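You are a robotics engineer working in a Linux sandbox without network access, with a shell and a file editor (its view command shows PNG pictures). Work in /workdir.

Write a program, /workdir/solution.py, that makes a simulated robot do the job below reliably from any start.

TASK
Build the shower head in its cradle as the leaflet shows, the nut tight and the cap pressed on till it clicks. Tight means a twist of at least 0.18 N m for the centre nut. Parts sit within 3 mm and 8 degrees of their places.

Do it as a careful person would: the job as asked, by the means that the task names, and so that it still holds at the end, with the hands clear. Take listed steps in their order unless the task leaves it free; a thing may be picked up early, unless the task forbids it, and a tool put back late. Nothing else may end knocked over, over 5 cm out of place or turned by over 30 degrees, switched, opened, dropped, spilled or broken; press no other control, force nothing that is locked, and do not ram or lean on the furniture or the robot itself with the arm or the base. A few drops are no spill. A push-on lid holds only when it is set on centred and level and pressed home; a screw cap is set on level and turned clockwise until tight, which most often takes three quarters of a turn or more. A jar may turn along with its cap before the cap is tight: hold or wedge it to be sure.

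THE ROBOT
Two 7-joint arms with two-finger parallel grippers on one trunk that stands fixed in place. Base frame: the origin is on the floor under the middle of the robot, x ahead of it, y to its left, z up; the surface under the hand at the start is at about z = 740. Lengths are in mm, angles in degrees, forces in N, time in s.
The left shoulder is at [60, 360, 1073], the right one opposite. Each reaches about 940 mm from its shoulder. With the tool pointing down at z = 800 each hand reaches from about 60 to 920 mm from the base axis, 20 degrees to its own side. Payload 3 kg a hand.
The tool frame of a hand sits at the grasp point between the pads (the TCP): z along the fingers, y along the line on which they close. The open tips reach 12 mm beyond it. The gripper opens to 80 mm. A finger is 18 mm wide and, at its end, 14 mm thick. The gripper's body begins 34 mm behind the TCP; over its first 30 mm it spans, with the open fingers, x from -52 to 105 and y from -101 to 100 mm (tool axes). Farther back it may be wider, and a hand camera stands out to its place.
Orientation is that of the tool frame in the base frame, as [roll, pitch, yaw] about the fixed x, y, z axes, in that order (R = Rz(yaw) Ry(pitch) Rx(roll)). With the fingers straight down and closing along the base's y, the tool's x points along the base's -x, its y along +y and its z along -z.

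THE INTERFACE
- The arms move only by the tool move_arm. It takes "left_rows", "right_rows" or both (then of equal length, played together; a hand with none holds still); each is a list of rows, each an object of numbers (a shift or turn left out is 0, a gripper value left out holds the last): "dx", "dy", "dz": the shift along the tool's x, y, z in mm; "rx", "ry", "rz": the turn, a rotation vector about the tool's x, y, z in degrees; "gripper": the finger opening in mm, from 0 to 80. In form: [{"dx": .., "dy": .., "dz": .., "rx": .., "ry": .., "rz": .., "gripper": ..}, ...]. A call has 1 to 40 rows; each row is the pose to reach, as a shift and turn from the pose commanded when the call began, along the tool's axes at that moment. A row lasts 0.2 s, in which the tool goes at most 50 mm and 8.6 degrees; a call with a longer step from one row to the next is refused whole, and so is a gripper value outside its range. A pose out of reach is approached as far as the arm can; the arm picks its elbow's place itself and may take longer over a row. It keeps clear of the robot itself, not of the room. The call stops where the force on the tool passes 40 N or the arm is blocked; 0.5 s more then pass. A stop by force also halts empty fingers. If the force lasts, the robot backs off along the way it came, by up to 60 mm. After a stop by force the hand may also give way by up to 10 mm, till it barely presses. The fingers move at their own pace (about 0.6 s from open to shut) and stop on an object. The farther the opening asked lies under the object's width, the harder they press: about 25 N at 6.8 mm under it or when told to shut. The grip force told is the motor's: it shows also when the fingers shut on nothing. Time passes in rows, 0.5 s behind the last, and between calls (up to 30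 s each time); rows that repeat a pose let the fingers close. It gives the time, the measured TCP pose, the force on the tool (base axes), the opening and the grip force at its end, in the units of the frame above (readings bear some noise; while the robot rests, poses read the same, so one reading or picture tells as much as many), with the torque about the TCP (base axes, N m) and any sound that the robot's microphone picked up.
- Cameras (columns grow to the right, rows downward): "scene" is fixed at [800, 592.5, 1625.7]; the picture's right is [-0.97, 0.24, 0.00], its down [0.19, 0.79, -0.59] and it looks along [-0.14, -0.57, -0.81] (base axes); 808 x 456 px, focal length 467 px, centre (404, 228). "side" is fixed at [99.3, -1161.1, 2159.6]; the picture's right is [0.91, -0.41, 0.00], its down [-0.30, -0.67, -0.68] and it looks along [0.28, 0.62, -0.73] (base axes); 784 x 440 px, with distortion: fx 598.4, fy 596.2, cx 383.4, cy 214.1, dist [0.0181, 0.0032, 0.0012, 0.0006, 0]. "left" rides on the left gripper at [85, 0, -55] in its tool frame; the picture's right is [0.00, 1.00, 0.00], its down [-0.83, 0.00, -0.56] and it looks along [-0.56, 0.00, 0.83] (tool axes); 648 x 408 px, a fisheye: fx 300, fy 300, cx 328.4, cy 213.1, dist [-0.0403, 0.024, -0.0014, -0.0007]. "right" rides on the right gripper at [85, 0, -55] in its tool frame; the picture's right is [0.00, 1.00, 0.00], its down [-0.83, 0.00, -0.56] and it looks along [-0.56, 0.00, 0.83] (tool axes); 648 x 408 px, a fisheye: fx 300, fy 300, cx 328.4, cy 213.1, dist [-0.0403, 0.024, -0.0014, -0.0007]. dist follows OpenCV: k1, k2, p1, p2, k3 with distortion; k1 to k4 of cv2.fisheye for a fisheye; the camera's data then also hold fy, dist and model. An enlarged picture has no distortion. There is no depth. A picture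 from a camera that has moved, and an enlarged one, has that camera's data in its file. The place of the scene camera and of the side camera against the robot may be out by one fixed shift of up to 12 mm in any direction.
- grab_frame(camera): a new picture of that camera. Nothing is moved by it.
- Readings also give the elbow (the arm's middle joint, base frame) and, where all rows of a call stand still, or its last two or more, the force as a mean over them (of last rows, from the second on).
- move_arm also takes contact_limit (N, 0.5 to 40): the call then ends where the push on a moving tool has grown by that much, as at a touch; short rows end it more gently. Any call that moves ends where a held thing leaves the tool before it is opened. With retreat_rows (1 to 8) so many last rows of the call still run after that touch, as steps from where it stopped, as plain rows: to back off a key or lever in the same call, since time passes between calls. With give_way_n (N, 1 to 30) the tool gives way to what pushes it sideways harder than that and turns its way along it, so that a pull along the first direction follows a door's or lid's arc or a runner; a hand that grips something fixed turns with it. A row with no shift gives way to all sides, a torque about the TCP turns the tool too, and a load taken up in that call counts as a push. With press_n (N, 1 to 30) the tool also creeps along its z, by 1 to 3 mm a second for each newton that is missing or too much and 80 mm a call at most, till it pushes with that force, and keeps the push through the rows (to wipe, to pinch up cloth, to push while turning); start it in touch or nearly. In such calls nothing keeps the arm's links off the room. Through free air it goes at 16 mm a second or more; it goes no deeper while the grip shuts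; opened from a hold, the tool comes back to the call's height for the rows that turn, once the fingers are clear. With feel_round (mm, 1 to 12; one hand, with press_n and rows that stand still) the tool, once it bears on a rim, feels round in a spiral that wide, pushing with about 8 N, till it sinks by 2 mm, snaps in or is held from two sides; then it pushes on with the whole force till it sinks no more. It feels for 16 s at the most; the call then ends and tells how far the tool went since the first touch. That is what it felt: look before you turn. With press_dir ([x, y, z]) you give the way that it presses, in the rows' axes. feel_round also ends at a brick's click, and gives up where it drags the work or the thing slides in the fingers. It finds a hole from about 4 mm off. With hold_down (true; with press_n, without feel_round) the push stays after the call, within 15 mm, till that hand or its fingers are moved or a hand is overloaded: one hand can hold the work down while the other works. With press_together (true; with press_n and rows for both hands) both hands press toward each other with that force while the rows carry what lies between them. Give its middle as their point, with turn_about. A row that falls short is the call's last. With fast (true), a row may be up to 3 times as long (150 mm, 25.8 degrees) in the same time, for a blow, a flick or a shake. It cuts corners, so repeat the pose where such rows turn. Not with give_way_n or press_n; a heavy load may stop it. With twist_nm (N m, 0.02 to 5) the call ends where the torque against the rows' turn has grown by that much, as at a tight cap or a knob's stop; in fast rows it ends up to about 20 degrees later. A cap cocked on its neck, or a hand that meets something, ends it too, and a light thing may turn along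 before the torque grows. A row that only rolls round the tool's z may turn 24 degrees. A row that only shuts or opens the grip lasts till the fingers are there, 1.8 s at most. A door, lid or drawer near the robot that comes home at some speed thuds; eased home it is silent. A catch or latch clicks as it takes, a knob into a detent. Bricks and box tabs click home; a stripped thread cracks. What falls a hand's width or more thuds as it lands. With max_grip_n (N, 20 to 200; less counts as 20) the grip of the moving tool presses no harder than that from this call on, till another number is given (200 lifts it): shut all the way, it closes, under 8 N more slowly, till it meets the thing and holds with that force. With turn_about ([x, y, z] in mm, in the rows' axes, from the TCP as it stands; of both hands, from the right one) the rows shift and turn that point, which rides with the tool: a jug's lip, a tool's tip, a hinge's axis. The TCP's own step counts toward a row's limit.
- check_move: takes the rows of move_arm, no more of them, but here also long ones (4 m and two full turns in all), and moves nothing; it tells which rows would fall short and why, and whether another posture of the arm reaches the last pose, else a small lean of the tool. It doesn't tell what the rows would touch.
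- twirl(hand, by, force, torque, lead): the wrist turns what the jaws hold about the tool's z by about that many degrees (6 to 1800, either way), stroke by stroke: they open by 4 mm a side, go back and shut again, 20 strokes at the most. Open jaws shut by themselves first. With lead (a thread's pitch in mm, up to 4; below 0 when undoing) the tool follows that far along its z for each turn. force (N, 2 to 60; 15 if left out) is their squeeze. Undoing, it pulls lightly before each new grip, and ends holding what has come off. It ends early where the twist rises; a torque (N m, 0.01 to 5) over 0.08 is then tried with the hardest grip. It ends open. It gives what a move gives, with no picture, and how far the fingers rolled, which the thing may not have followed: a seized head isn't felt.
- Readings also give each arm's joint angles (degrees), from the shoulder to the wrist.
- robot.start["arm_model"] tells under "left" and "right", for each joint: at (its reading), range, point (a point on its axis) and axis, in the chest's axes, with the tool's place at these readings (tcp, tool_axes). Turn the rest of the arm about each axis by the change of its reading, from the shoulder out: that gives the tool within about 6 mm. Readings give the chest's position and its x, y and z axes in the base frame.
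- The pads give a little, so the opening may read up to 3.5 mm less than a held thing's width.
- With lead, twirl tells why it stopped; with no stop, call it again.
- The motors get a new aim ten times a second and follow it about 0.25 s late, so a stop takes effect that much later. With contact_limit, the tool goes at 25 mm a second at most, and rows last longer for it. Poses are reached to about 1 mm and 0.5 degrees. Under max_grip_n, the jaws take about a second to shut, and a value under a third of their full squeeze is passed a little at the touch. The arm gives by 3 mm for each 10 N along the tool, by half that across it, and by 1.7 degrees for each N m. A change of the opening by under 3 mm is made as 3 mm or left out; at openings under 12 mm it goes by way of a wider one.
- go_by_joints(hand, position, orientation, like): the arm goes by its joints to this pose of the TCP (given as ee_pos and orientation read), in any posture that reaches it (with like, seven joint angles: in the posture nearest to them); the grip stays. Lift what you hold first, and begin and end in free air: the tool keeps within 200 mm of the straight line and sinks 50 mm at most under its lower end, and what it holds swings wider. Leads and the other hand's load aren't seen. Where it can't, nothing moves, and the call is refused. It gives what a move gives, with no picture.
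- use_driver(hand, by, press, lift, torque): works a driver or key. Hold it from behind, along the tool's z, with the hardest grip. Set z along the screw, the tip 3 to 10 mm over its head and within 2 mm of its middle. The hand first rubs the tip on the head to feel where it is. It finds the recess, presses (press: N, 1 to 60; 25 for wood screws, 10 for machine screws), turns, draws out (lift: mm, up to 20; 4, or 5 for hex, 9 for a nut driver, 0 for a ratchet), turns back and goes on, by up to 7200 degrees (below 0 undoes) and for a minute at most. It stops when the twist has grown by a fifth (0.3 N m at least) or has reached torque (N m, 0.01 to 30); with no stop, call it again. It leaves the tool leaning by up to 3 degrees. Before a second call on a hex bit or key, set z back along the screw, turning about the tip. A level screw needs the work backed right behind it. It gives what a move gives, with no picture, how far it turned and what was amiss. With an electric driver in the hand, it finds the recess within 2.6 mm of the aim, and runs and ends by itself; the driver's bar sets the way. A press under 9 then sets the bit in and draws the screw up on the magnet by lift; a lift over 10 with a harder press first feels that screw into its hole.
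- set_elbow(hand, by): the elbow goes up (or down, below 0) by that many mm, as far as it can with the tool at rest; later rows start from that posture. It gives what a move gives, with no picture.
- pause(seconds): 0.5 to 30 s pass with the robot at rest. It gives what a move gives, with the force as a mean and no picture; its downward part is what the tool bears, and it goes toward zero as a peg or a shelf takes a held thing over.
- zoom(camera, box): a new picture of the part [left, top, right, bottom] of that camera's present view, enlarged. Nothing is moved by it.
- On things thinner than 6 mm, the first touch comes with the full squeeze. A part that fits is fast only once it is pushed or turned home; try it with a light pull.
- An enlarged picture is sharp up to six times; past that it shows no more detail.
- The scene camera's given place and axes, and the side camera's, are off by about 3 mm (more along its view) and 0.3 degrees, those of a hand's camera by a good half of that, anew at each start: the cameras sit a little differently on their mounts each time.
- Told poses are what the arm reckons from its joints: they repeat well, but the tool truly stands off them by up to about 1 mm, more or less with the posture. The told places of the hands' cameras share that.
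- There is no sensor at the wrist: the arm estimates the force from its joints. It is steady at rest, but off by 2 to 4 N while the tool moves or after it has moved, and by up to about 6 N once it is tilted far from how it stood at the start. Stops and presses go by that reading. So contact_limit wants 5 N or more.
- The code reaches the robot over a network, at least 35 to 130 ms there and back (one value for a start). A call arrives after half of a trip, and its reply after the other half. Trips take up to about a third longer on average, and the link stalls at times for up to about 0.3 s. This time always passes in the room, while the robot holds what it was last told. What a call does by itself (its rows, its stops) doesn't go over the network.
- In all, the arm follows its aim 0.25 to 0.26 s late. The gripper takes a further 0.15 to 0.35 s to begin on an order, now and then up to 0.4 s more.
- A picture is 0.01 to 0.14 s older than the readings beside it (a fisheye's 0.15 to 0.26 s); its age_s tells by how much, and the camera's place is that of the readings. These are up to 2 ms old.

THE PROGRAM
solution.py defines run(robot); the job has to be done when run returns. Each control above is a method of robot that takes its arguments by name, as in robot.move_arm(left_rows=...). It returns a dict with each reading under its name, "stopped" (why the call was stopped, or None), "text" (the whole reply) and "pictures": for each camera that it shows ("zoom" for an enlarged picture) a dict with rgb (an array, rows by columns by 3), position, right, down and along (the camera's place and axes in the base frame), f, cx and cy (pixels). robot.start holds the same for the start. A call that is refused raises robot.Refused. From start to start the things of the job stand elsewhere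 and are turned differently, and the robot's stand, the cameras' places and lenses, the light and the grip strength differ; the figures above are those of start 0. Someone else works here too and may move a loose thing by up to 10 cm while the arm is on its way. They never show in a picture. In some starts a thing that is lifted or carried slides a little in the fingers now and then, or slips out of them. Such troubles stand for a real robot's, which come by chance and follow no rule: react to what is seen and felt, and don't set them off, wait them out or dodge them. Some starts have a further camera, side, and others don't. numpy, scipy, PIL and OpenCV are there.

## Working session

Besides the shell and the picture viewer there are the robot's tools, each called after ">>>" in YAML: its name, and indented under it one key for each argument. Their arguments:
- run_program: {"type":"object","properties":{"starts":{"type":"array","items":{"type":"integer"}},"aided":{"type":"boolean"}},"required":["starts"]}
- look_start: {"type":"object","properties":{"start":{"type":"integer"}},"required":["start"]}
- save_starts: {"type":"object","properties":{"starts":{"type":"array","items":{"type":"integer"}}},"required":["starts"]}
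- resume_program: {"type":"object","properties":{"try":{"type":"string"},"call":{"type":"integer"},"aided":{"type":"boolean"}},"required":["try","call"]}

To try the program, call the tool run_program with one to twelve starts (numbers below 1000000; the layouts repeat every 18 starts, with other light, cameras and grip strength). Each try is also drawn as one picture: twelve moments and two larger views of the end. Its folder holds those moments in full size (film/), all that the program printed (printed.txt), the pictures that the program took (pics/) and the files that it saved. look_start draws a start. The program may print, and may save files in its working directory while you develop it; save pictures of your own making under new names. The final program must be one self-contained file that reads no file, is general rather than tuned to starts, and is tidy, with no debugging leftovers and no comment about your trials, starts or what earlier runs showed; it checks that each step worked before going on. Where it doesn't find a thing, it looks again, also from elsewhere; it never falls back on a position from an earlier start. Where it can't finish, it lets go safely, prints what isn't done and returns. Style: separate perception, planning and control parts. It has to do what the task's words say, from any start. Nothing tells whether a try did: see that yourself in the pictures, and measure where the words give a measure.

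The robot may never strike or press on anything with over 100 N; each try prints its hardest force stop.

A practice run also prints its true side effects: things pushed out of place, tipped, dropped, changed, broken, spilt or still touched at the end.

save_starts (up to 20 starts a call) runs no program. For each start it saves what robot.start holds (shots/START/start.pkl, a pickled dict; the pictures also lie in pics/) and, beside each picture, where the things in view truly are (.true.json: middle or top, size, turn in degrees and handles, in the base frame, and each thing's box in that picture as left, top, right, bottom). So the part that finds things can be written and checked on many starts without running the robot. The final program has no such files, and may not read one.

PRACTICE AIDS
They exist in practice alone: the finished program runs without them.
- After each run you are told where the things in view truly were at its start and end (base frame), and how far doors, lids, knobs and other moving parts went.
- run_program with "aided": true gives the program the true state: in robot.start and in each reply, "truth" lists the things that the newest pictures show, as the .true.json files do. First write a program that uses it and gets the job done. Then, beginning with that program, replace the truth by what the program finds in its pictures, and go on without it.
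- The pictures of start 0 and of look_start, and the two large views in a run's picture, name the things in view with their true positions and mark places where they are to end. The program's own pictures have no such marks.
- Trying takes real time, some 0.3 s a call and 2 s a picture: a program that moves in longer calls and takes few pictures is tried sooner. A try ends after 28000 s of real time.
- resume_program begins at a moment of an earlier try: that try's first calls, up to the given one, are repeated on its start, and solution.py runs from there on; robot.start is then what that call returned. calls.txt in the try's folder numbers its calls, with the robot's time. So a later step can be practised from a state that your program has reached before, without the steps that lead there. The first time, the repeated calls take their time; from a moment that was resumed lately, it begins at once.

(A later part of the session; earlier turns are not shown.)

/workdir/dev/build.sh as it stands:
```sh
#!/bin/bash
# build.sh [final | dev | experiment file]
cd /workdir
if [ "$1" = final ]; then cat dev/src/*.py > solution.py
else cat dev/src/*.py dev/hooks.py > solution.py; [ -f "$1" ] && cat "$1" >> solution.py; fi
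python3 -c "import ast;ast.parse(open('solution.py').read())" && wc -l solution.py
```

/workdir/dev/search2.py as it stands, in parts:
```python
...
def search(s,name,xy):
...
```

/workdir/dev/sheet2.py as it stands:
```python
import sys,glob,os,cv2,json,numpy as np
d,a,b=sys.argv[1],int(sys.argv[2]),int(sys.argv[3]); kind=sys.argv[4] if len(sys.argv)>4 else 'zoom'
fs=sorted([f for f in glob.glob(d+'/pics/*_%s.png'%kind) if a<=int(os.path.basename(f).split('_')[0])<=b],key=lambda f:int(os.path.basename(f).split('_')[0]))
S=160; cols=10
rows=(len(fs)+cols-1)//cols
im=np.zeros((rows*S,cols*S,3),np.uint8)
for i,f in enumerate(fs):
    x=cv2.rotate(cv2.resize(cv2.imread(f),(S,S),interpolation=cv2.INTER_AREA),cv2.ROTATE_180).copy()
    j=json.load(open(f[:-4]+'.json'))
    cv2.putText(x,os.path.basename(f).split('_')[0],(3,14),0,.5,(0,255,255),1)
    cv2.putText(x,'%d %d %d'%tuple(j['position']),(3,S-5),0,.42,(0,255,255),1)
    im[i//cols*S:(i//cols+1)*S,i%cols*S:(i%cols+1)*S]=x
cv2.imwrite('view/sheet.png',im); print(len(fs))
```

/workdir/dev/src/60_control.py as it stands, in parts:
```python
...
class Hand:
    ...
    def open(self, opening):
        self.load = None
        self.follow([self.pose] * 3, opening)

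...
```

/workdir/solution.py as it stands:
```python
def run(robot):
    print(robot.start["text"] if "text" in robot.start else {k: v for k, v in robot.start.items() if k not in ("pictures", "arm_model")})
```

>>> resume_program:
  try: "044_start770973"
  call: 885
  aided: true

```text
start 770973: the program ran to its end; ended at 1655 s after 0 calls; force stops 0; side effects: none; picture: runs/047_start770973/film.png
truly, at the start (base frame, mm): white strainer middle [844.0, -406.0, 744.0], turned -15.0 degrees; flow limiter middle [491.0, -6.0, 744.0], turned 3.0 degrees; rubber seal middle [635.0, 95.0, 753.0], turned -90.0 degrees; pod carrier middle [536.0, 328.0, 747.0], turned -115.0 degrees; rain pod middle [564.0, -138.0, 750.0], turned -162.0 degrees; mist pod middle [824.0, -127.0, 750.0], turned -37.0 degrees; rain pod middle [556.0, -397.0, 750.0], turned -103.0 degrees; mist pod middle [444.0, -260.0, 750.0], turned -36.0 degrees; rain pod middle [674.0, -261.0, 750.0], turned -120.0 degrees; mist pod middle [647.0, -375.0, 750.0], turned 62.0 degrees; pulse turbine middle [699.0, -448.0, 745.0], turned 3.0 degrees; spray face middle [845.0, -486.0, 754.0], turned 124.0 degrees; centre nut middle [820.0, -38.0, 746.0], turned 30.0 degrees; trim cap middle [818.0, 280.0, 748.0], turned 164.0 degrees; shower housing middle [700.0, -100.0, 796.0], turned -90.0 degrees
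truly, at the end (base frame, mm): rain pod middle [723.0, -140.0, 821.0], turned -152.0 degrees; mist pod middle [677.0, -140.0, 821.0], turned -59.0 degrees; rain pod middle [724.0, -61.0, 821.0], turned -76.0 degrees; mist pod middle [678.0, -61.0, 821.0], turned -34.0 degrees; rain pod middle [654.0, -100.0, 821.0], turned -105.0 degrees; mist pod middle [746.0, -101.0, 821.0], turned 84.0 degrees; spray face middle [701.0, -100.0, 825.0], turned 150.0 degrees; centre nut middle [646.0, 268.0, 746.0], turned 174.0 degrees; trim cap middle [818.0, 280.0, 748.0], turned 164.0 degrees; shower housing middle [700.0, -100.0, 796.0], turned -90.0 degrees; leaflet middle [1059.0, -12.0, 873.0], turned -87.0 degrees
t: 1655.0
left_ee_pos: [699.5, -101.3, 874.2]
left_orientation: [179.7, 0.3, -132.3]
left_wrist_force: [-0.5, 0.7, -0.4]
left_mean force: [-0.4, 0.64, -0.03]
left_wrist_torque: [-0.26, -0.08, -0.1]
left_gripper_width: 0.0
left_grasp_force: 22.6
left_joint angles: [47.9, 63.0, -23.8, 52.0, 22.3, 69.0, 75.8]
left_elbow: [296.0, 148.0, 1149.0]
right_ee_pos: [400.0, -400.2, 1020.6]
right_orientation: [179.8, 0.0, -179.8]
right_wrist_force: [2.0, 0.5, 0.4]
right_mean force: [2.04, 0.37, 0.44]
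right_wrist_torque: [0.01, 0.2, 0.11]
right_gripper_width: 79.9
right_grasp_force: 0.0
right_joint angles: [-34.8, -37.7, 28.2, 158.3, 20.2, 57.7, -23.1]
right_elbow: [-29.0, -250.1, 1367.0]
left joints allow a turn about the tool's z of: [300.0, -50.0]
chest position: [0.1, -0.1, 1073.1]
chest axes: [[1.0, 0.0, 0.0], [0.0, 1.0, 0.0], [0.0, 0.0, 1.0]]
stops so far: 1, the hardest at 40 N
```

```bash
cd /workdir; cp /tmp/final_044.py solution.py; cat dev/src/55_grasp.py
```

```text
def box_points(x, y, z, spacing):
    """Points on the faces of a box."""
    axes = [np.linspace(low, high, math.ceil((high - low) / spacing) + 1) for low, high in (x, y, z)]
    points = np.stack(np.meshgrid(*axes, indexing="ij"), axis=-1)
    on_face = np.ones(points.shape[:3], bool)
    on_face[1:-1, 1:-1, 1:-1] = False
    return points[on_face]


HAND_BODY = np.vstack([
    box_points((-24, 24), (-102, 102), (-75, -34), 7),      # palm
    box_points((-32, 32), (-102, 102), (-125, -75), 12),
    box_points((-52, -24), (-18, 18), (-82, -42), 7),       # cable box
    box_points((74, 116), (-17, 17), (-86, -46), 7),        # camera
    box_points((30, 74), (-6, 6), (-96, -70), 7),           # camera strut
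    box_points((-55, 55), (-80, 80), (-250, -110), 20)])    # wrist


def finger_points(closed, opened):
    """Points of one finger on its way between two openings."""
    return np.vstack([box_points((-9, 9), (closed / 2, opened / 2 + 14), (-8, 12), 2.5),
                      box_points((-10, 10), (closed / 2 + 6, opened / 2 + 21), (-17, -8), 4),
                      box_points((-11, 11), (closed / 2 + 12, opened / 2 + 28), (-34, -17), 4)])


def hand_points(closed, opened):
    finger = finger_points(closed, opened)
    return np.vstack([HAND_BODY, finger, finger * [1, -1, 1]])


def underside(thing):
    """Points on the underside of a part."""
    model = thing.model
    return apply(thing.pose, [radius * direction(angle) for angle in range(0, 360, 4)
                              for radius in np.linspace(model.bore, model.radius, 2 if model.by_wall else 4)])


class Terrain:
    """Heights of all that stands on the table, on a millimetre grid."""
    MARGINS = (2, 3, 5, 8, 12)

    def __init__(self, table, fixtures, things):
        self.table = table
        fine = np.kron(fixtures, np.ones((TopView.CELL, TopView.CELL)))
        self.heights = np.where(fine > 0, table + fine, 0).astype(np.float32)
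        self._widened = {}
        crown = [POST_TOP * UP, *(HOUSING.radius * direction(angle) + RIM * UP for angle in range(0, 360, 20))]
        self._crowns = [apply(thing.pose, crown) for thing in things if thing.model is HOUSING]
        for thing in things:
            low = np.clip(np.floor(thing.middle[:2] - thing.model.radius - AREA_CORNER) - 2, 0, AREA_SIZE)
            high = np.clip(low + 2 * thing.model.radius + 6, 0, AREA_SIZE)
            window = tuple(slice(int(first), int(last)) for first, last in zip(low, high))
            places = np.moveaxis(np.mgrid[window], 0, -1) + AREA_CORNER
            self.heights[window] = np.maximum(self.heights[window], thing.top(places))

    def admits(self, arm, tools):
        """Which tool poses the arm reaches with its forearm clear of the table and the housing."""
        forearm = arm.forearm(tools)
        gaps = forearm[..., 2] - self.table - 5
        for crown in self._crowns:
            gaps = np.minimum(gaps, np.linalg.norm(forearm[..., None, :] - crown, axis=-1).min(axis=-1))
        return arm.reaches(tools) & (gaps.min(axis=0) > arm.FOREARM_RADIUS + 20)

    def overlap(self, points, margin):
        """How far each set of points (the last axes) has to rise to be over all within the margin."""
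        if margin not in self._widened:
            disc = cv2.getStructuringElement(cv2.MORPH_ELLIPSE, (2 * margin + 1,) * 2)
            self._widened[margin] = np.maximum(cv2.dilate(self.heights, disc), self.table)
        cells = np.clip(np.round(points[..., :2]).astype(int) - AREA_CORNER, 0, AREA_SIZE - 1)
        return np.max(self._widened[margin][cells[..., 0], cells[..., 1]] - points[..., 2], axis=-1)

    def clearance(self, points):
        """The widest margin by which each set of points clears everything."""
        clear = np.zeros(points.shape[:-2])
        for margin in self.MARGINS:
            clear[self.overlap(points, margin) < -0.8] = margin
        return clear


class World:
    """What is known of the housing, of the parts in it and of the table round it."""

    def __init__(self, housing):
        self.housing = housing
        self.table = housing.pose[2, 3]
        self.fitted, self.loose = [], []
        self.missed = []        # things that a close look didn't find where they seemed to be
        self.tried = []         # grasps that were made, well or not
        self.fixtures = self.room = np.zeros(TopView.SHAPE)
        self.table_tint = None

    def update(self, top_view):
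        wanted = [step.model for step in STEPS[len(self.fitted):]]
        self.loose = top_view.find_parts(wanted, self.housing, self.missed)
        for thing in self.loose:
            thing.pose = raised(thing.pose, max(0, self.table - underside(thing)[:, 2].min()))
        self.fixtures = top_view.fixtures([self.housing, *self.loose])
        self.room, self.table_tint = top_view.room(), top_view.tint

    def things(self, without=()):
        return [thing for thing in (self.housing, *self.fitted, *self.loose) if thing not in without]

    def terrain(self, without=()):
        return Terrain(self.table, self.fixtures, self.things(without))

    def lasting_terrain(self):
        """What will be in the way to the end: the fixtures and the closed housing."""
        return Terrain(self.table, self.fixtures, [self.housing, Thing(FACE, raised(self.housing.pose, RIM))])

    def part(self, model):
        return next((thing for thing in self.fitted if thing.model is model), None)

    def nearest(self, place, reach):
        """The loose things that come within reach of a pose, the nearest first."""
        gaps = {thing: apart(thing.pose, place) - thing.model.radius for thing in self.loose}
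        return sorted((thing for thing in gaps if gaps[thing] < reach), key=gaps.get)

    def add_fitted(self, part, step):
        """Takes a part as fitted; where it has little play, its seat tells more than its picture."""
        seat = self.seat(step)
        if part.model.sixfold:
            part.pose = upright([*part.pose[:2, 3], seat[2, 3]], yaw_of(part.pose))
        elif not step.proud:
            part.pose = seat
        self.fitted.append(part)

    def move_housing(self, place):
        shift = np.append(place[:2] - self.housing.pose[:2, 3], 0)
        for thing in (self.housing, *self.fitted):
            thing.pose = shifted(thing.pose, shift)

    def seat(self, step):
        """The pose in which a step's part is to end; the leaflet's top is the base's x."""
        carrier = self.part(CARRIER)
        yaw = wrap(yaw_of(carrier.pose), 60) if carrier else 0.0
        place = (self.part(NUT) or self.housing).pose[:3, 3]
        if step.socket is not None or step.model is TURBINE:
            place = carrier.pose[:3, 3]
        if step.socket is not None:
            place = place + POD_CIRCLE * direction(yaw + step.socket)
        return upright([*place[:2], self.table + step.seat], yaw)

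    def covering(self, part):
        """The loose things that lie over a part."""
        model = part.model
        places = np.array([part.middle[:2] + radius * direction(angle)[:2] for angle in range(0, 360, 5)
                           for radius in np.linspace(model.bore + 0.5, model.radius - 0.5, 8)])
        own = part.top(places)
        return [other for other in self.loose
                if other is not part and (other.model.large or other.pose[2, 3] > self.table + 3)
                and np.any((other.top(places) > own) & np.isfinite(own) & (other.middle[2] > part.middle[2] - 3))]


@dataclass
class Grasp:
    part: Thing
    arm: Arm
    local: np.ndarray   # the tool's pose in the part's frame
    width: float        # of what lies between the fingers
    opening: float
    clearance: float
    cost: float
    plan: object = None  # what is then done with the part

    @property
    def tool(self):
        return self.part.pose @ self.local

    def is_like(self, other):
        change = inverse(self.tool) @ other.tool
        return self.arm is other.arm and np.linalg.norm(change[:3, 3]) < 25 and np.trace(change[:3, :3]) > 2.8


@dataclass
class Release:
    yaw: float          # turn of the part against its seat
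    drop: float         # height over the seat at which the fingers let go
    cost: float


@dataclass
class Sweep:
    """A move that takes a part along the table, with a finger or with the held seal."""
    part: Thing
    arm: Arm
    tool: np.ndarray    # the tool's pose at the start
    way: np.ndarray     # its shift from there
    cost: float


@dataclass
class Holding:
    yaw: float          # the way the fingers point
    approach: list
    tool: np.ndarray


def cheapest(plans):
    """The plan that costs least; None if there is no feasible one."""
    return min((plan for plan in plans if plan and plan.cost < np.inf), key=lambda plan: plan.cost, default=None)


LEANS = (0, 4, -4, 8, -8, 12, -12, 17, -17, 22, -22, -27, -32, -38)
TIPPED_LEANS = range(-45, -205, -5)
RIGHTING_LEAN = -52                 # of the fingers as they set a tipped part down
SLACK, LEAST_SLACK = 10.0, 6.0      # how much wider than a part the fingers open


def grip_pose(model, yaw, lean, side=1):
    """The tool's pose, in the part's frame, with the pads on the gripped wall."""
    radius, tips = model.grip
    cos, sin = math.cos(math.radians(lean)), abs(math.sin(math.radians(lean)))
    tips = max(tips - (9 * cos - 4 * sin) * sin / cos, model.grip_low)
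    pads = np.array([0, side * radius * model.by_wall, tips + 4 * cos + 9 * sin])
    rotation = pointing(0, lean)
    return upright((0, 0, 0), yaw) @ pose(pads - 8 * rotation[:, 2], rotation)


def plan_release(arm, load, seat, terrain, most_drop, margin=0, yaws=None):
    """How to turn a held part on its seat so that the fingers have room; None if they haven't."""
    if yaws is None:
        yaws = range(0, 360, 60 if load.model.sixfold else 2 if load.model is TURBINE else 5)
    options = [(yaw, turned(seat, yaw) @ inverse(load.pose)) for yaw in yaws]
    options = [(yaw, tool) for yaw, tool in options if terrain.admits(arm, tool) and arm.reaches(raised(tool, 60))]
    if not options:
        return None
    width = load.model.width
    points = apply_each([tool for _, tool in options], hand_points(width, width + SLACK))
    drops = np.array([np.maximum(terrain.overlap(points, margin + more) + 0.6, 0) for more in (0, 1, 3)])
    costs = 0.3 * drops[0] + 0.15 * np.minimum(drops[1:], drops[0] + 10).sum(axis=0)
    roll = Arm.STROKE if load.model is NUT else 0
    return cheapest(Release(yaw, drop, cost + 0.01 * abs(arm.roll(tool) - roll))
                    for (yaw, tool), drop, cost in zip(options, drops[0], costs) if drop <= most_drop)


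@functools.cache
def grip_poses(model, lean):
    if lean in TIPPED_LEANS:
        rotation = pointing(0, lean)
        return np.array([upright((0, 0, 0), yaw) @ pose(model.height / 2 * UP - 7 * rotation[:, 2], rotation)
                         for yaw in range(0, 360, 6)])
    return np.array([grip_pose(model, yaw, lean, side) for yaw in range(0, 360, 6)
                     for side in ((1, -1) if model.by_wall else (1,))])


def grasp_options(arms, part, terrain, leans=LEANS):
    """All grasps of a part that the arms reach without touching anything else, the upright ones first."""
    model = part.model
    width, offsets = model.width, [(0, 0, 0)]
    if part.tipped:
        width, leans, offsets = 2 * model.radius, TIPPED_LEANS, [(0, 0, 0), (0, 0, -3), (0, 0, -6)]
    elif part.is_astray(terrain.table):
        offsets += [(7, 0, 0), (-7, 0, 0)]      # off the middle, away from the housing's wall
    for lean, arm, offset in itertools.product(leans, arms, offsets):
        poses = grip_poses(model, lean) @ pose(offset)
        poses = poses[terrain.admits(arm, part.pose @ poses) & ((part.pose @ poses)[:, 2, 2] < -0.68)]
        tools = part.pose @ poses
        costs = (0.5 * abs(lean) + 0.015 * np.abs(arm.roll(tools)) + 0.01 * arm.stretch(tools)
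                 - 0.02 * arm.side * tools[:, 1, 3] + 60 * np.maximum(np.abs(tools[:, 2, 1]) - 0.1, 0))
        for slack in (SLACK, LEAST_SLACK):
            clearances = terrain.clearance(apply_each(tools, hand_points(width, width + slack)))
            for local, cost, clearance in zip(poses, costs, clearances):
                if clearance:
                    yield Grasp(part, arm, local, width, width + slack, clearance,
                                cost + 30 / clearance + SLACK - slack + math.hypot(*offset))


def plan_grasp(arms, part, world, purpose=None):
    """The best grasp of a part; one that was tried there before comes late.

    `purpose` plans, for an arm and its load, what is then done with the part, or gives None.
    """
    options = list(grasp_options(arms, part, world.terrain(without=[part])))
    tried = [grasp for grasp in world.tried if apart(grasp.part.pose, part.pose) < 15]
    for grasp in options:
        grasp.cost += 10 * sum(map(grasp.is_like, tried))
    options.sort(key=lambda grasp: grasp.cost)
    if purpose is None:
        return options[0] if options else None
    best, least, plans = None, np.inf, {}
    for grasp in options:
        if grasp.cost >= least:
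            break
        load = Thing(part.model, inverse(grasp.local))
        spin = round(yaw_of(grasp.local)) % 60 if part.model.sixfold else 0
        key = (grasp.arm, spin, *np.round(load.pose[:3, 2:], 2).ravel())
        if key not in plans:
            plans[key] = purpose(grasp.arm, load)
        grasp.plan = plans[key]
        if grasp.plan and grasp.cost + grasp.plan.cost < least:
            best, least = grasp, grasp.cost + grasp.plan.cost
    return best


def fitting(step, world):
    """The purpose of putting a part into its place."""
    terrain = world.terrain()

    def purpose(arm, load):
        if step.model is NUT and abs(load.pose[2, 2]) < 0.999:      # the wrist has to turn it
            return None
        return plan_release(arm, load, world.seat(step), terrain, step.drop, margin=1)
    return purpose


def any_grasp(arms, part, terrain):
    return next(grasp_options(arms, part, terrain), None)


def easy_grasp(arms, part, terrain):
    """A fairly upright grasp with room to spare, even if the part lies a little farther off than it seems."""
    farther = Thing(part.model, shifted(part.pose, (3, 0, 0)))
    options = grasp_options(arms, farther, terrain, [lean for lean in LEANS if abs(lean) < 25])
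    return next((grasp for grasp in options if grasp.clearance >= 5), None)


def rake_poses(model, grip):
    """Tool poses with the seal round a part that is to be drawn along x, the roomy ones first.

    The seal is slanted: low behind the part, high on the side where it is gripped.
    """
    poses = []
    shapes = [(8, 0), (14, 0), (20, 0), (20, 15), (14, 25), (8, 20), (8, 35), (6, 48)]
    for gap, (slant, aside), side in itertools.product((10, 5.5), shapes, (1, -1)):
        if aside or side > 0:
            offset = (SEAL.bore * math.cos(math.radians(slant)) - model.radius - gap) * direction(side * aside)
            rise = 1.2 + SEAL.radius * math.sin(math.radians(slant))
            slanted = pose(offset + rise * UP, turn((0, -slant, 0)))
            poses += [turned(slanted, spin - heading(grip[:3, 3])) for spin in (0, 30, -30, 60, -60, 90, -90)]
    return np.array(poses) @ grip


@functools.cache
def push_poses(model):
    """Tool poses with one open finger behind a part that is to be pushed along x, the upright ones first."""
    poses = []
    tilts = sorted(itertools.product((0, 10, -10, 20, -20, 32, -32), (0, 15, -15, 28, -28, 38, -38)),
                   key=lambda tilt: math.hypot(*tilt))
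    for (lean, slant), yaw, side in itertools.product(tilts, (0, 90, 180, 270), (1, -1)):
        pitch, roll = (slant, lean) if yaw % 180 else (lean, slant)
        rotation = turn((0, pitch, 0)) @ turn((roll, 0, 0)) @ pointing(yaw)
        if side * rotation[2, 1] < 0.01:
            finger = finger_points(80, 80) * [1, side, 1] @ rotation.T
            tip = rotation @ (0, side * 47, 12)
            for height in (2, 6.5)[:1 + (model.height > 11)]:
                rise = height - finger[:, 2].min()
                lead = finger[finger[:, 2] + rise < model.height + 2, 0].max()
                poses.append(pose((-lead - model.radius - 5, -tip[1], rise), rotation))
    return np.array(poses)


class Sweeper:
    """Plans how to take a part along the table to where the fingers get at it."""
    IDLE = 8            # the way before the part is met
    AWKWARD, STUCK = 100, 300      # costs of ending where it is hard, or still not possible, to grasp

    def __init__(self, arms, part, world, ignored=()):
        self.arms, self.part = arms, part
        self.terrain, self.lasting = world.terrain(without=[part, *ignored]), world.lasting_terrain()
        self.end_costs = {}

    def _end_cost(self, angle, length):
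        """How hard the part is to grasp once it has been moved so."""
        end = Thing(self.part.model, shifted(self.part.pose, length * direction(angle)))
        crowding = 60 / max(self.terrain.clearance(underside(end) + UP), 1)
        for find, extra in ((easy_grasp, 0), (any_grasp, self.AWKWARD)):
            if grasp := find(self.arms, end, self.lasting):
                return grasp.cost + extra + crowding - 0.05 * length
        return self.STUCK - length

    def _best(self, arm, starts, points, margin):
        """The cheapest sweep, in any direction, along which these points of the hand touch nothing else."""
        part, terrain, sweeps = self.part, self.terrain, []
        for angle in range(0, 360, 15):
            tools = upright(part.pose[:3, 3], angle) @ starts
            for length in range(0, 140, 8):
                way, moved = length * direction(angle), max(length - self.IDLE, 0)
                tools = tools[terrain.admits(arm, shifted(tools, way))]
                tools = tools[np.concatenate([terrain.overlap(apply_each(batch, points), margin) < -0.8
                                              for batch in batches(shifted(tools, way), points)])]
                if not len(tools) or terrain.overlap(underside(part) + moved * direction(angle) + UP, 2) > 0:
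                    break
                if length > 20 and (length < 64 or length % 16 == 0):
                    if (angle, moved) not in self.end_costs:
                        self.end_costs[angle, moved] = self._end_cost(angle, moved)
                    cost = self.end_costs[angle, moved] + 0.4 * (180 - tilt_of(tools[0]))
                    sweeps.append(Sweep(part, arm, tools[0], way, cost))
        return cheapest(sweeps)

    def rake(self, arm, load):
        """The purpose of drawing the part with the held seal to where it is easy to grasp."""
        points = np.vstack([hand_points(SEAL.width, SEAL.width), underside(load)])
        sweep = self._best(arm, rake_poses(self.part.model, inverse(load.pose)), points, 4)
        return sweep if sweep and sweep.cost < self.AWKWARD - 10 else None

    def push(self):
        return cheapest(self._best(arm, push_poses(self.part.model), hand_points(80, 80), 3) for arm in self.arms)


def plan_push(arms, parts, world):
    """A push with a finger for one of these parts, if it lies where no grasp gets at it."""
    lasting = world.lasting_terrain()
    return cheapest(Sweeper(arms, part, world).push() for part in parts
                    if not (part.model.large or world.covering(part) or any_grasp(arms, part, lasting)))


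def plan_gathering(arms, world):
    """The next move toward having all small parts where the fingers get at them, if there is one.

    It is a grasp of the seal with the purpose of raking, or a grasp of a thing in the way with no purpose.
    """
    seal = next((thing for thing in world.loose if thing.model is SEAL), None)
    lasting = world.lasting_terrain()
    stuck = [part for part in world.loose if seal and not part.model.large and not easy_grasp(arms, part, lasting)]
    for part in stuck:
        purpose = Sweeper(arms, part, world, [seal]).rake
        grasp = plan_grasp(arms, seal, world, purpose)
        if grasp:
            return (plan_clearing(arms, [seal], world), None) if world.covering(seal) else (grasp, purpose)
    for part in stuck:
        grasp = plan_grasp(arms, seal, world, Sweeper(arms, part, world, world.loose).rake)
        if grasp:
            middle = shifted(grasp.plan.tool @ inverse(grasp.local), grasp.plan.way / 2)
            grasp = first_grasp(arms, [thing for thing in world.nearest(middle, 130) if thing is not seal], world)
            if grasp:
                return grasp, None
    return None, None


def first_grasp(arms, things, world):
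    """A grasp of the first of these things that lies free."""
    grasps = (plan_grasp(arms, thing, world) for thing in things if not world.covering(thing))
    return next(filter(None, grasps), None)


def plan_clearing(arms, parts, world, moved=()):
    """A grasp of the thing that has to be put aside before one of these parts can be fitted.

    With no part in sight, that is a large one which may hide it and isn't yet among the `moved`.
    """
    suspects = [thing for part in parts for thing in world.covering(part) or [part, *world.nearest(part.pose, 110)]]
    if not parts:
        suspects = sorted((thing for thing in world.loose if thing.model.large and thing.model not in moved),
                          key=lambda thing: (thing.model is SEAL, -thing.middle[2]))
    return first_grasp(arms, suspects, world)


def footing(load):
    """The frame of a held part that is to stand on the table.

    A part that was gripped while tipped is turned as far as the hand can, and then falls onto its base or its side.
    """
    if tilt_of(load.pose) > 180 + RIGHTING_LEAN:
        return load.pose
    rotation = pointing(0, RIGHTING_LEAN).T
    return pose(load.middle + rotation[:, 2] * np.min((load.surface() - load.middle) @ rotation[:, 2]), rotation)


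def plan_parking(arm, load, here, world):
    """A bare spot of the table to put a held part on, as its pose there."""
    room, foot = world.room.copy(), Thing(load.model, footing(load))
    for thing in world.things():
        distance = np.linalg.norm(TopView.PLACES - thing.middle[:2], axis=-1)
        room = np.minimum(room, distance - thing.model.radius - 50 * (thing.model is HOUSING))
    easy = arm.shoulder[:2] + [480, 0]
    costs = (0.3 * np.linalg.norm(TopView.PLACES - here[:2], axis=-1) + np.linalg.norm(TopView.PLACES - easy, axis=-1)
             - 8 * np.minimum(room - load.model.radius, 50))
    costs[room < load.model.radius + 12] = np.inf
    terrain = world.terrain()
    for _ in range(12):
        if not np.isfinite(costs.min()):
            break
        place = TopView.PLACES[np.unravel_index(costs.argmin(), costs.shape)]
        seat = pose([*place, world.table])
        release = plan_release(arm, foot, seat, terrain, 3)
        if release:
            return raised(turned(seat, release.yaw), release.drop) @ inverse(foot.pose) @ load.pose
        costs[np.linalg.norm(TopView.PLACES - place, axis=-1) < 40] = np.inf
    return None


def plan_route(arm, start, goal, terrain, points, headroom):
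    """Waypoints that take these points of the hand over everything: up first, down last."""
    line = np.array([start, *arm.line(start, goal, 20, 8)])
    line[1:-1] = arm.drawn_in(line)[1:-1]
    places = apply_each(line, points)
    rise = np.maximum(terrain.overlap(places, 14) + 12, terrain.table + headroom - places[..., 2].min(axis=1))
    heights = np.maximum(ndimage.maximum_filter1d(line[:, 2, 3] + rise, 5), line[:, 2, 3])
    line[:, 2, 3] = np.minimum(np.maximum.accumulate(heights), np.maximum.accumulate(heights[::-1])[::-1])
    return [line[0], line[0], *line[1:], line[-1], goal]


def plan_holding(arm, world):
    """How shut fingers get from the side to just over the face's rim; None if they don't."""
    terrain = world.terrain(without=[world.housing, *world.fitted])
    for yaw in -arm.side * np.array([70, 60, 80, 50, 90]):
        rotation, back = pointing(yaw, 58), -direction(yaw)
        rim = world.housing.pose[:3, 3] + (RIM + 15) * UP + 70 * back
        tool = pose(rim - rotation @ [9, 0, 12], rotation)
        if arm.reaches(tool) and terrain.overlap(apply(tool, HAND_BODY), 12) < -9:
            return Holding(yaw, [shifted(tool, 100 * back + 115 * UP), shifted(tool, 40 * back + 8 * UP)], tool)
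    return None
```

```bash
cd /workdir; python3 dev/sheet2.py runs/044_start770973 60 330; cat dev/src/50_plan.py
```

```text
17


# ------------------------------------------------------------------ planning

class Arm:
    """What an arm reaches, and how its wrist gets from one pose to another.

    Where a method takes `tools`, that is one tool pose or an array of them.
    """
    FOLD, STRETCH = 235.0, 710.0    # usable distances from shoulder to wrist
    HAND, WRIST_OFFSET = 207.0, 88.0
    FOREARM_RADIUS = 62.0
    ROLL_RANGE = 150.0              # usable roll of the last joint to either side of its middle
    STROKE = 128.0                  # the part of it that is used for screwing

    def __init__(self, shoulder):
        self.shoulder = shoulder
        self.side = np.sign(shoulder[1])

    def neutral_yaw(self, points):
        """The tool's yaw with the last joint in the middle of its range."""
        return heading(points - self.shoulder) - 45.0 * self.side

    def yaw(self, tools):
        """The way the camera faces, counted so that the last joint never wraps."""
        return self.neutral_yaw(tools[..., :3, 3]) + self.roll(tools)

    def roll(self, tools):
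        """How far the last joint is from the middle of its range."""
        across, along = tools[..., :3, 0], tools[..., :3, 2]
        facing = along * across[..., 2:] / (along[..., 2:] - 1) - across
        return wrap(heading(facing) - self.neutral_yaw(tools[..., :3, 3]))

    def wrist(self, tools):
        """The middle of the wrist and the axis of its hinge."""
        axis = tools[..., :3, 2]
        end = tools[..., :3, 3] - self.HAND * axis
        hinge = unit(np.cross(axis, end - self.shoulder))
        return end - self.WRIST_OFFSET * np.cross(hinge, axis), hinge

    def stretch(self, tools):
        return np.linalg.norm(self.wrist(tools)[0] - self.shoulder, axis=-1)

    def reaches(self, tools):
        """Whether the arm reaches these poses and can rise from them."""
        spans = self.wrist(tools)[0] - self.shoulder
        return ((np.abs(self.roll(tools)) < self.ROLL_RANGE) & (np.linalg.norm(spans, axis=-1) < self.STRETCH)
                & (np.linalg.norm(spans[..., :2], axis=-1) > self.FOLD))

    def drawn_in(self, tools):
        """These poses, each moved toward the shoulder as far as it lies out of reach."""
        excess = np.maximum(self.stretch(tools) - self.STRETCH + 5, 0)
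        inward = unit((self.shoulder - tools[:, :3, 3]) * [1, 1, 0])
        return np.array([shifted(tool, shift) for tool, shift in zip(tools, excess[:, None] * inward)])

    def forearm(self, tools):
        """Points along the middle of the wrist and the forearm, which bulges to the left (first axis)."""
        wrist, hinge = self.wrist(tools)
        back = unit(self.shoulder - wrist)
        return np.array([wrist + length * back - left * hinge
                         for left, reach in ((0, 300), (35, 150), (70, 120)) for length in range(0, reach, 30)])

    def line(self, start, end, shift, angle):
        """Poses on the straight way, at most `shift` mm and `angle` degrees apart."""
        spin = self.yaw(end) - self.yaw(start)
        swing = turn_vector(turn(-spin * UP) @ end[:3, :3] @ start[:3, :3].T)
        way = end[:3, 3] - start[:3, 3]
        count = max(1, math.ceil(max(np.linalg.norm(way) / shift,
                                     np.linalg.norm(swing + spin * UP) / angle * 1.03)))
        return [pose(start[:3, 3] + share * way,
                     turn(share * spin * UP) @ turn(share * swing) @ start[:3, :3])
                for share in np.arange(1, count + 1) / count]
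```

View /workdir/view/sheet.png

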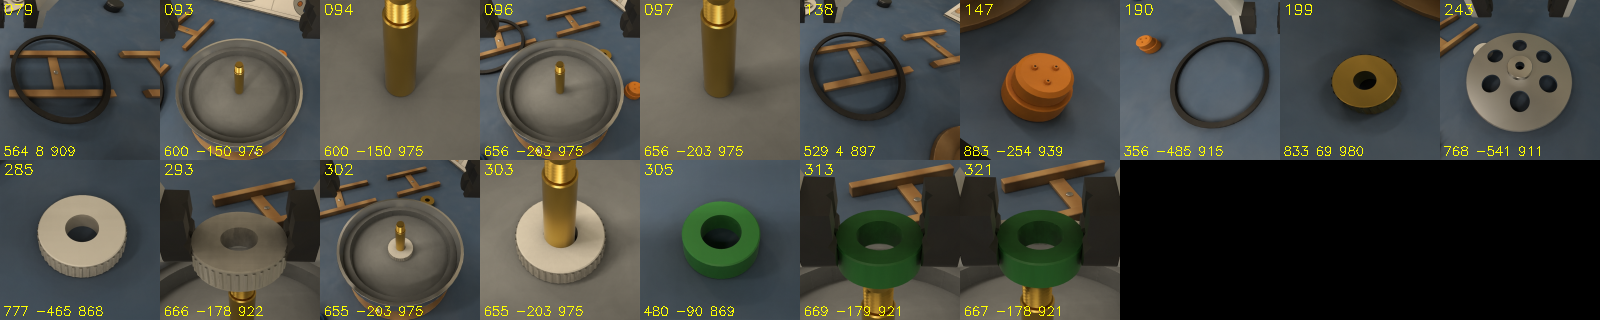

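```bash
cd /workdir; dev/build.sh dev
```

```text
2324 solution.py
```

>>> run_program:
  starts: [770973,627064]
  aided: true

```text
start 770973: the program ran to its end; ended at 1674 s after 881 calls; force stops 0; side effects: none; picture: runs/048_start770973/film.png
truly, at the start (base frame, mm): white strainer middle [844.0, -406.0, 744.0], turned -15.0 degrees; flow limiter middle [491.0, -6.0, 744.0], turned 3.0 degrees; rubber seal middle [635.0, 95.0, 753.0], turned -90.0 degrees; pod carrier middle [536.0, 328.0, 747.0], turned -115.0 degrees; rain pod middle [564.0, -138.0, 750.0], turned -162.0 degrees; mist pod middle [824.0, -127.0, 750.0], turned -37.0 degrees; rain pod middle [556.0, -397.0, 750.0], turned -103.0 degrees; mist pod middle [444.0, -260.0, 750.0], turned -36.0 degrees; rain pod middle [674.0, -261.0, 750.0], turned -120.0 degrees; mist pod middle [647.0, -375.0, 750.0], turned 62.0 degrees; pulse turbine middle [699.0, -448.0, 745.0], turned 3.0 degrees; spray face middle [845.0, -486.0, 754.0], turned 124.0 degrees; centre nut middle [820.0, -38.0, 746.0], turned 30.0 degrees; trim cap middle [818.0, 280.0, 748.0], turned 164.0 degrees; shower housing middle [700.0, -100.0, 796.0], turned -90.0 degrees
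truly, at the end (base frame, mm): white strainer middle [700.0, -101.0, 793.0], turned 10.0 degrees; flow limiter middle [700.0, -100.0, 802.0], turned -15.0 degrees; rubber seal middle [700.0, -101.0, 804.0], turned -126.0 degrees; pod carrier middle [699.0, -101.0, 814.0], turned -151.0 degrees; rain pod middle [722.0, -141.0, 821.0], turned -149.0 degrees; mist pod middle [676.0, -141.0, 821.0], turned -55.0 degrees; rain pod middle [723.0, -62.0, 821.0], turned -77.0 degrees; mist pod middle [677.0, -61.0, 821.0], turned -30.0 degrees; rain pod middle [653.0, -101.0, 821.0], turned -105.0 degrees; mist pod middle [745.0, -102.0, 821.0], turned 84.0 degrees; pulse turbine middle [699.0, -101.0, 816.0], turned 27.0 degrees; spray face middle [700.0, -100.0, 825.0], turned -151.0 degrees; centre nut middle [700.0, -101.0, 841.0], turned -93.0 degrees; trim cap middle [700.0, -101.0, 843.0], turned 137.0 degrees
Trying again: the seal slipped out of the right hand.
Trying again: the seal slipped out of the right hand.
Trying again: the spray face slipped out of the right hand.
The shower head is built.

start 627064: the program ran to its end; ended at 1458 s after 771 calls; force stops 0; side effects: none; picture: runs/048_start627064/film.png
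truly, at the start (base frame, mm): white strainer middle [585.0, -294.0, 744.0], turned -76.0 degrees; flow limiter middle [858.0, 28.0, 744.0], turned -74.0 degrees; rubber seal middle [635.0, 145.0, 753.0], turned -90.0 degrees; pod carrier middle [828.0, 178.0, 757.0], turned 119.0 degrees; rain pod middle [402.0, -229.0, 750.0], turned 147.0 degrees; mist pod middle [831.0, -55.0, 750.0], turned -61.0 degrees; rain pod middle [689.0, -216.0, 750.0], turned -116.0 degrees; mist pod middle [560.0, 3.0, 750.0], turned 57.0 degrees; rain pod middle [793.0, -173.0, 750.0], turned 79.0 degrees; mist pod middle [564.0, -53.0, 750.0], turned -139.0 degrees; pulse turbine middle [592.0, -481.0, 745.0], turned -73.0 degrees; spray face middle [756.0, -491.0, 750.0], turned -29.0 degrees; centre nut middle [530.0, 298.0, 746.0], turned 19.0 degrees; trim cap middle [701.0, 340.0, 748.0], turned 139.0 degrees; shower housing middle [700.0, -50.0, 796.0], turned -90.0 degrees
truly, at the end (base frame, mm): white strainer middle [699.0, -51.0, 793.0], turned -61.0 degrees; flow limiter middle [699.0, -51.0, 802.0], turned 0.0 degrees; rubber seal middle [700.0, -51.0, 804.0], turned -8.0 degrees; pod carrier middle [700.0, -51.0, 814.0], turned 89.0 degrees; rain pod middle [723.0, -12.0, 821.0], turned 154.0 degrees; mist pod middle [745.0, -52.0, 821.0], turned 16.0 degrees; rain pod middle [654.0, -50.0, 821.0], turned -110.0 degrees; mist pod middle [677.0, -11.0, 821.0], turned 34.0 degrees; rain pod middle [722.0, -91.0, 821.0], turned 54.0 degrees; mist pod middle [676.0, -91.0, 821.0], turned -111.0 degrees; pulse turbine middle [700.0, -52.0, 816.0], turned 14.0 degrees; spray face middle [699.0, -50.0, 825.0], turned 29.0 degrees; centre nut middle [700.0, -51.0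, 841.0], turned 112.0 degrees; trim cap middle [700.0, -51.0, 844.0], turned 110.0 degrees
Trying again: the fingers didn't close on the spray face.
Trying again: the spray face slipped out of the right hand.
The shower head is built.
```

```bash
cd /workdir; cp /tmp/final_044.py solution.py; for r in 048_start770973 048_start627064; do echo == $r; grep -n -B7 -A2 "!! TROUBLE" runs/$r/log.txt | grep -v "TRUE.*\(leaflet\)" | cut -c1-260; done | head -120
```

```text
== 048_start770973
94-#64 t=121.8 R  n=2 g=0.0 {'max_grip_n': 30.0} -> [565.1, 87.6, 764.5] [-179.8, 0.1, -84.1] F[0.5, -0.8, -0.3] T[-0.04, 0.02, 0.13] w=5.0 gf=36.7 J[8,58,39,93,-47,47,-29] 
95-#65 t=122.5 R  n=1 g=  -> [565.1, 87.6, 764.5] [-179.8, 0.1, -84.1] F[0.4, -0.6, 0.0] T[-0.05, 0.02, 0.13] w=5.0 gf=36.6 J[8,58,39,93,-47,47,-29] 
96-   TRUE #66 rubber seal [634.0, 93.0, 768.0] yaw -92.0 tilt 0
97-#66 t=123.7 R  n=3 g=  -> [565.0, 87.9, 779.7] [-179.9, 0.1, -84.1] F[-0.1, -0.7, -2.1] T[0.09, -0.03, -0.09] w=5.0 gf=37.0 J[7,56,40,93,-46,48,-29] 
98-<< take grasp(seal@[635.27  95.21 751.1 ] tilt 0.1 yaw 0.0 R yaw 96 lean -0 open 17 cost 10.3)
99-   TRUE #67 rubber seal [630.0, 73.0, 753.0] yaw -98.0 tilt 0
100-#67 t=125.5 R  n=30 g=  -> [593.3, 53.6, 843.1] [179.1, -0.4, -78.0] F[0.4, -1.0, -0.9] T[0.11, 0.01, 0.09] w=0.0 gf=0.0 J[0,51,46,94,-43,55,-40] stopped in row 7 (right hand): the held thing left the tool; the commanded pose is now the measured one
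101:!! TROUBLE in gather: the seal slipped out of the right hand
102->> clear_hands   [call 67]
103->> let_go   [call 67]
--
168-#114 t=230.8 R  n=2 g=0.0 {'max_grip_n': 30.0} -> [595.5, 12.9, 765.0] [-179.9, -4.3, 150.3] F[0.7, 0.4, 0.4] T[-0.06, 0.0, 0.06] w=5.3 gf=35.0 J[18,47,18,99,-15,39,72] 
169-#115 t=231.6 R  n=1 g=  -> [595.5, 12.9, 765.0] [-180.0, -4.3, 150.3] F[0.6, 0.4, 0.3] T[-0.08, 0.0, 0.06] w=5.3 gf=35.0 J[18,47,18,99,-15,39,72] 
170-   TRUE #116 rubber seal [627.0, 74.0, 768.0] yaw -95.0 tilt 0
171-#116 t=232.7 R  n=3 g=  -> [595.7, 12.5, 780.5] [-179.9, -4.3, 150.3] F[0.5, -0.2, -1.5] T[0.09, 0.03, -0.01] w=5.3 gf=34.9 J[17,45,18,100,-14,40,72] 
172-<< take grasp(seal@[630.59  73.32 751.54] tilt 0.1 yaw 0.0 R yaw -30 lean -4 open 17 cost 12.2)
173-   TRUE #117 rubber seal [627.0, 77.0, 753.0] yaw -93.0 tilt 0
174-#117 t=234.1 R  n=26 g=  -> [597.6, 10.8, 841.7] [180.0, -4.3, 150.2] F[0.3, 0.6, 0.0] T[-0.01, -0.08, -0.02] w=0.0 gf=6.1 J[14,38,21,101,-13,45,71] stopped in row 5 (right hand): the held thing left the tool; the commanded pose is now the measured one
175:!! TROUBLE in gather: the seal slipped out of the right hand
176->> clear_hands   [call 117]
177->> let_go   [call 117]
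--
473-#310 t=638.6 R  n=1 g=  -> [844.3, -486.7, 769.8] [177.1, 6.2, -146.5] F[1.6, -1.4, 0.8] T[0.08, 0.27, 0.04] w=37.3 gf=26.7 J[-4,72,-12,49,21,58,-53] 
474-   TRUE #311 spray face [845.0, -485.0, 769.0] yaw 124.0 tilt 3
475-#311 t=639.8 R  n=3 g=  -> [844.0, -486.8, 784.2] [177.1, 6.2, -146.5] F[1.3, -0.5, -1.5] T[0.12, 0.1, -0.04] w=37.3 gf=26.3 J[-4,70,-13,51,21,59,-53] 
476-<< take grasp(spray face@[ 845.35 -485.19  745.96] tilt 3.4 yaw -26.2 R yaw 34 lean 4 open 48 cost 1.8)
477->> put_aside   [call 311]
478-   TRUE #312 spray face [847.0, -481.0, 754.0] yaw 123.0 tilt 3
479-#312 t=641.6 R  n=20 g=  -> [824.1, -491.0, 805.4] [177.2, 6.0, -148.9] F[0.8, -0.7, -0.9] T[0.13, 0.02, 0.14] w=8.6 gf=0.1 J[-1,62,-15,64,24,55,-53] stopped in row 4 (right hand): the held thing left the tool; the commanded pose is now the measured one
480:!! TROUBLE in put_aside: the spray face slipped out of the right hand
481:!! TROUBLE in choose: the spray face slipped out of the right hand
482->> clear_hands   [call 312]
483->> let_go   [call 312]
== 048_start627064
895-   TRUE #469 spray face [725.0, -449.0, 750.0] yaw -29.0 tilt 0
896-#469 t=887.5 R  n=5 g=  -> [757.2, -491.3, 792.1] [-179.7, 0.7, -119.2] F[-0.7, -0.4, -0.2] T[0.01, 0.01, -0.28] w=47.7 gf=0.2 J[-17,50,7,87,-7,44,-68] 
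897-   TRUE #470 spray face [716.0, -437.0, 750.0] yaw -29.0 tilt 0
898-#470 t=890.2 R  n=10 g= {'contact_limit': 7.0} -> [757.3, -491.3, 763.6] [179.9, 0.5, -118.7] F[1.3, 0.3, 0.8] T[-0.02, 0.14, -0.08] w=47.7 gf=0.1 J[-17,53,7,85,-8,43,-68] 
899-   TRUE #471 spray face [716.0, -437.0, 750.0] yaw -28.0 tilt 0
900-#471 t=891.9 R  n=2 g=0.0 {'max_grip_n': 30.0} -> [757.3, -491.7, 763.9] [179.9, 0.5, -118.7] F[1.0, 0.2, 0.9] T[-0.01, 0.17, -0.05] w=0.0 gf=17.0 J[-17,53,7,85,-8,43,-68] 
901-#472 t=892.8 R  n=1 g=  -> [757.3, -491.7, 763.8] [179.9, 0.5, -118.7] F[0.9, 0.2, 0.9] T[-0.01, 0.16, -0.06] w=0.0 gf=17.0 J[-17,53,7,85,-8,43,-68] 
902:!! TROUBLE in take: the fingers didn't close on the spray face
903->> clear_hands   [call 472]
904->> let_go   [call 472]
--
949-#508 t=957.1 R  n=5 g=  -> [716.7, -436.7, 791.2] [179.9, 0.5, -118.9] F[-1.7, 0.0, 2.3] T[-0.01, -0.2, -0.1] w=48.0 gf=0.0 J[-20,43,14,100,-15,39,-59] 
950-#509 t=959.7 R  n=10 g= {'contact_limit': 7.0} -> [717.4, -437.2, 764.1] [-179.6, 0.6, -118.4] F[0.4, 0.3, 2.6] T[-0.13, 0.14, -0.1] w=48.0 gf=0.0 J[-19,46,13,99,-16,36,-59] 
951-   TRUE #510 spray face [717.0, -437.0, 750.0] yaw -28.0 tilt 0
952-#510 t=961.7 R  n=2 g=0.0 {'max_grip_n': 30.0} -> [717.4, -437.2, 764.2] [-179.6, 0.7, -118.4] F[0.4, 0.3, 2.7] T[-0.17, 0.09, -0.14] w=37.4 gf=23.0 J[-19,46,13,99,-16,36,-59] 
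953-#511 t=962.5 R  n=1 g=  -> [717.3, -437.2, 764.2] [-179.6, 0.6, -118.4] F[0.2, 0.5, 2.7] T[-0.19, 0.11, -0.15] w=37.4 gf=22.9 J[-19,46,13,99,-16,36,-59] 
954-   TRUE #512 spray face [717.0, -437.0, 750.0] yaw -29.0 tilt 0
955-#512 t=964.0 R  n=3 g=  -> [717.0, -436.8, 779.3] [-179.6, 0.6, -118.4] F[1.0, 0.7, 0.9] T[-0.25, 0.23, -0.19] w=0.0 gf=15.9 J[-20,45,14,100,-16,37,-59] stopped in row 3 (right hand): the held thing left the tool; the commanded pose is now the measured one
956:!! TROUBLE in take: the spray face slipped out of the right hand
957->> clear_hands   [call 512]
958->> let_go   [call 512]
```

```bash
cd /workdir; python3 - <<'EOF'
import re,numpy as np
for r in ('048_start770973','048_start627064'):
    last=''
    for l in open('runs/%s/log.txt'%r):
        if l.startswith('>>'): last=l.strip()[:60]
        m=re.search(r' F\[([^\]]*)\]',l)
        if m:
            F=np.linalg.norm(eval(m[1]))
            if F>12 and not any(k in last for k in('short_stroke','press_cap','surround','nut_gap','tighten')): print(r,last,'|',l[:220].strip())
EOF
```

```text
(no output)
```

```bash
cd /workdir; cat > solution.py <<'EOF'
def run(robot):
    print("\n".join(l for l in robot.start["text"].split("\n") if not any(k in l for k in ("chest", "elbow", "joint", "torque"))))
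EOF
python3 - <<'EOF'
import glob,os
d='runs/044_start770973'
pc=[l.split() for l in open(d+'/calls.txt')]
pcalls=[(int(c[0]),c[1],c[3]) for c in pc if c[3] in('zoom','grab_frame')]
pics=sorted([(int(os.path.basename(f).split('_')[0]),os.path.basename(f)) for f in glob.glob(d+'/pics/*.png') if not os.path.basename(f).startswith('000')])
print([(c[0],p[0]) for c,p in zip(pcalls,pics) if c[2]=='zoom' and 60<c[0]<520])
EOF
python3 dev/sheet2.py runs/044_start770973 300 560
```

```text
[(63, 79), (74, 93), (75, 94), (77, 96), (78, 97), (113, 138), (121, 147), (160, 190), (169, 199), (209, 243), (249, 285), (256, 293), (265, 302), (266, 303), (268, 305), (275, 313), (283, 321), (292, 331), (302, 341), (311, 350), (312, 351), (314, 354), (330, 370), (333, 374), (349, 391), (352, 394), (359, 401), (368, 411), (369, 412), (371, 414), (378, 421), (379, 422), (387, 430), (388, 431), (390, 434), (397, 441), (398, 442), (408, 452), (409, 453), (411, 455), (418, 463), (428, 473), (429, 474), (431, 476), (438, 484), (447, 493), (448, 494), (450, 496), (457, 503), (458, 504), (469, 516), (470, 517), (472, 519), (479, 526), (489, 536), (490, 537), (492, 539), (508, 556), (511, 559)]
47
```

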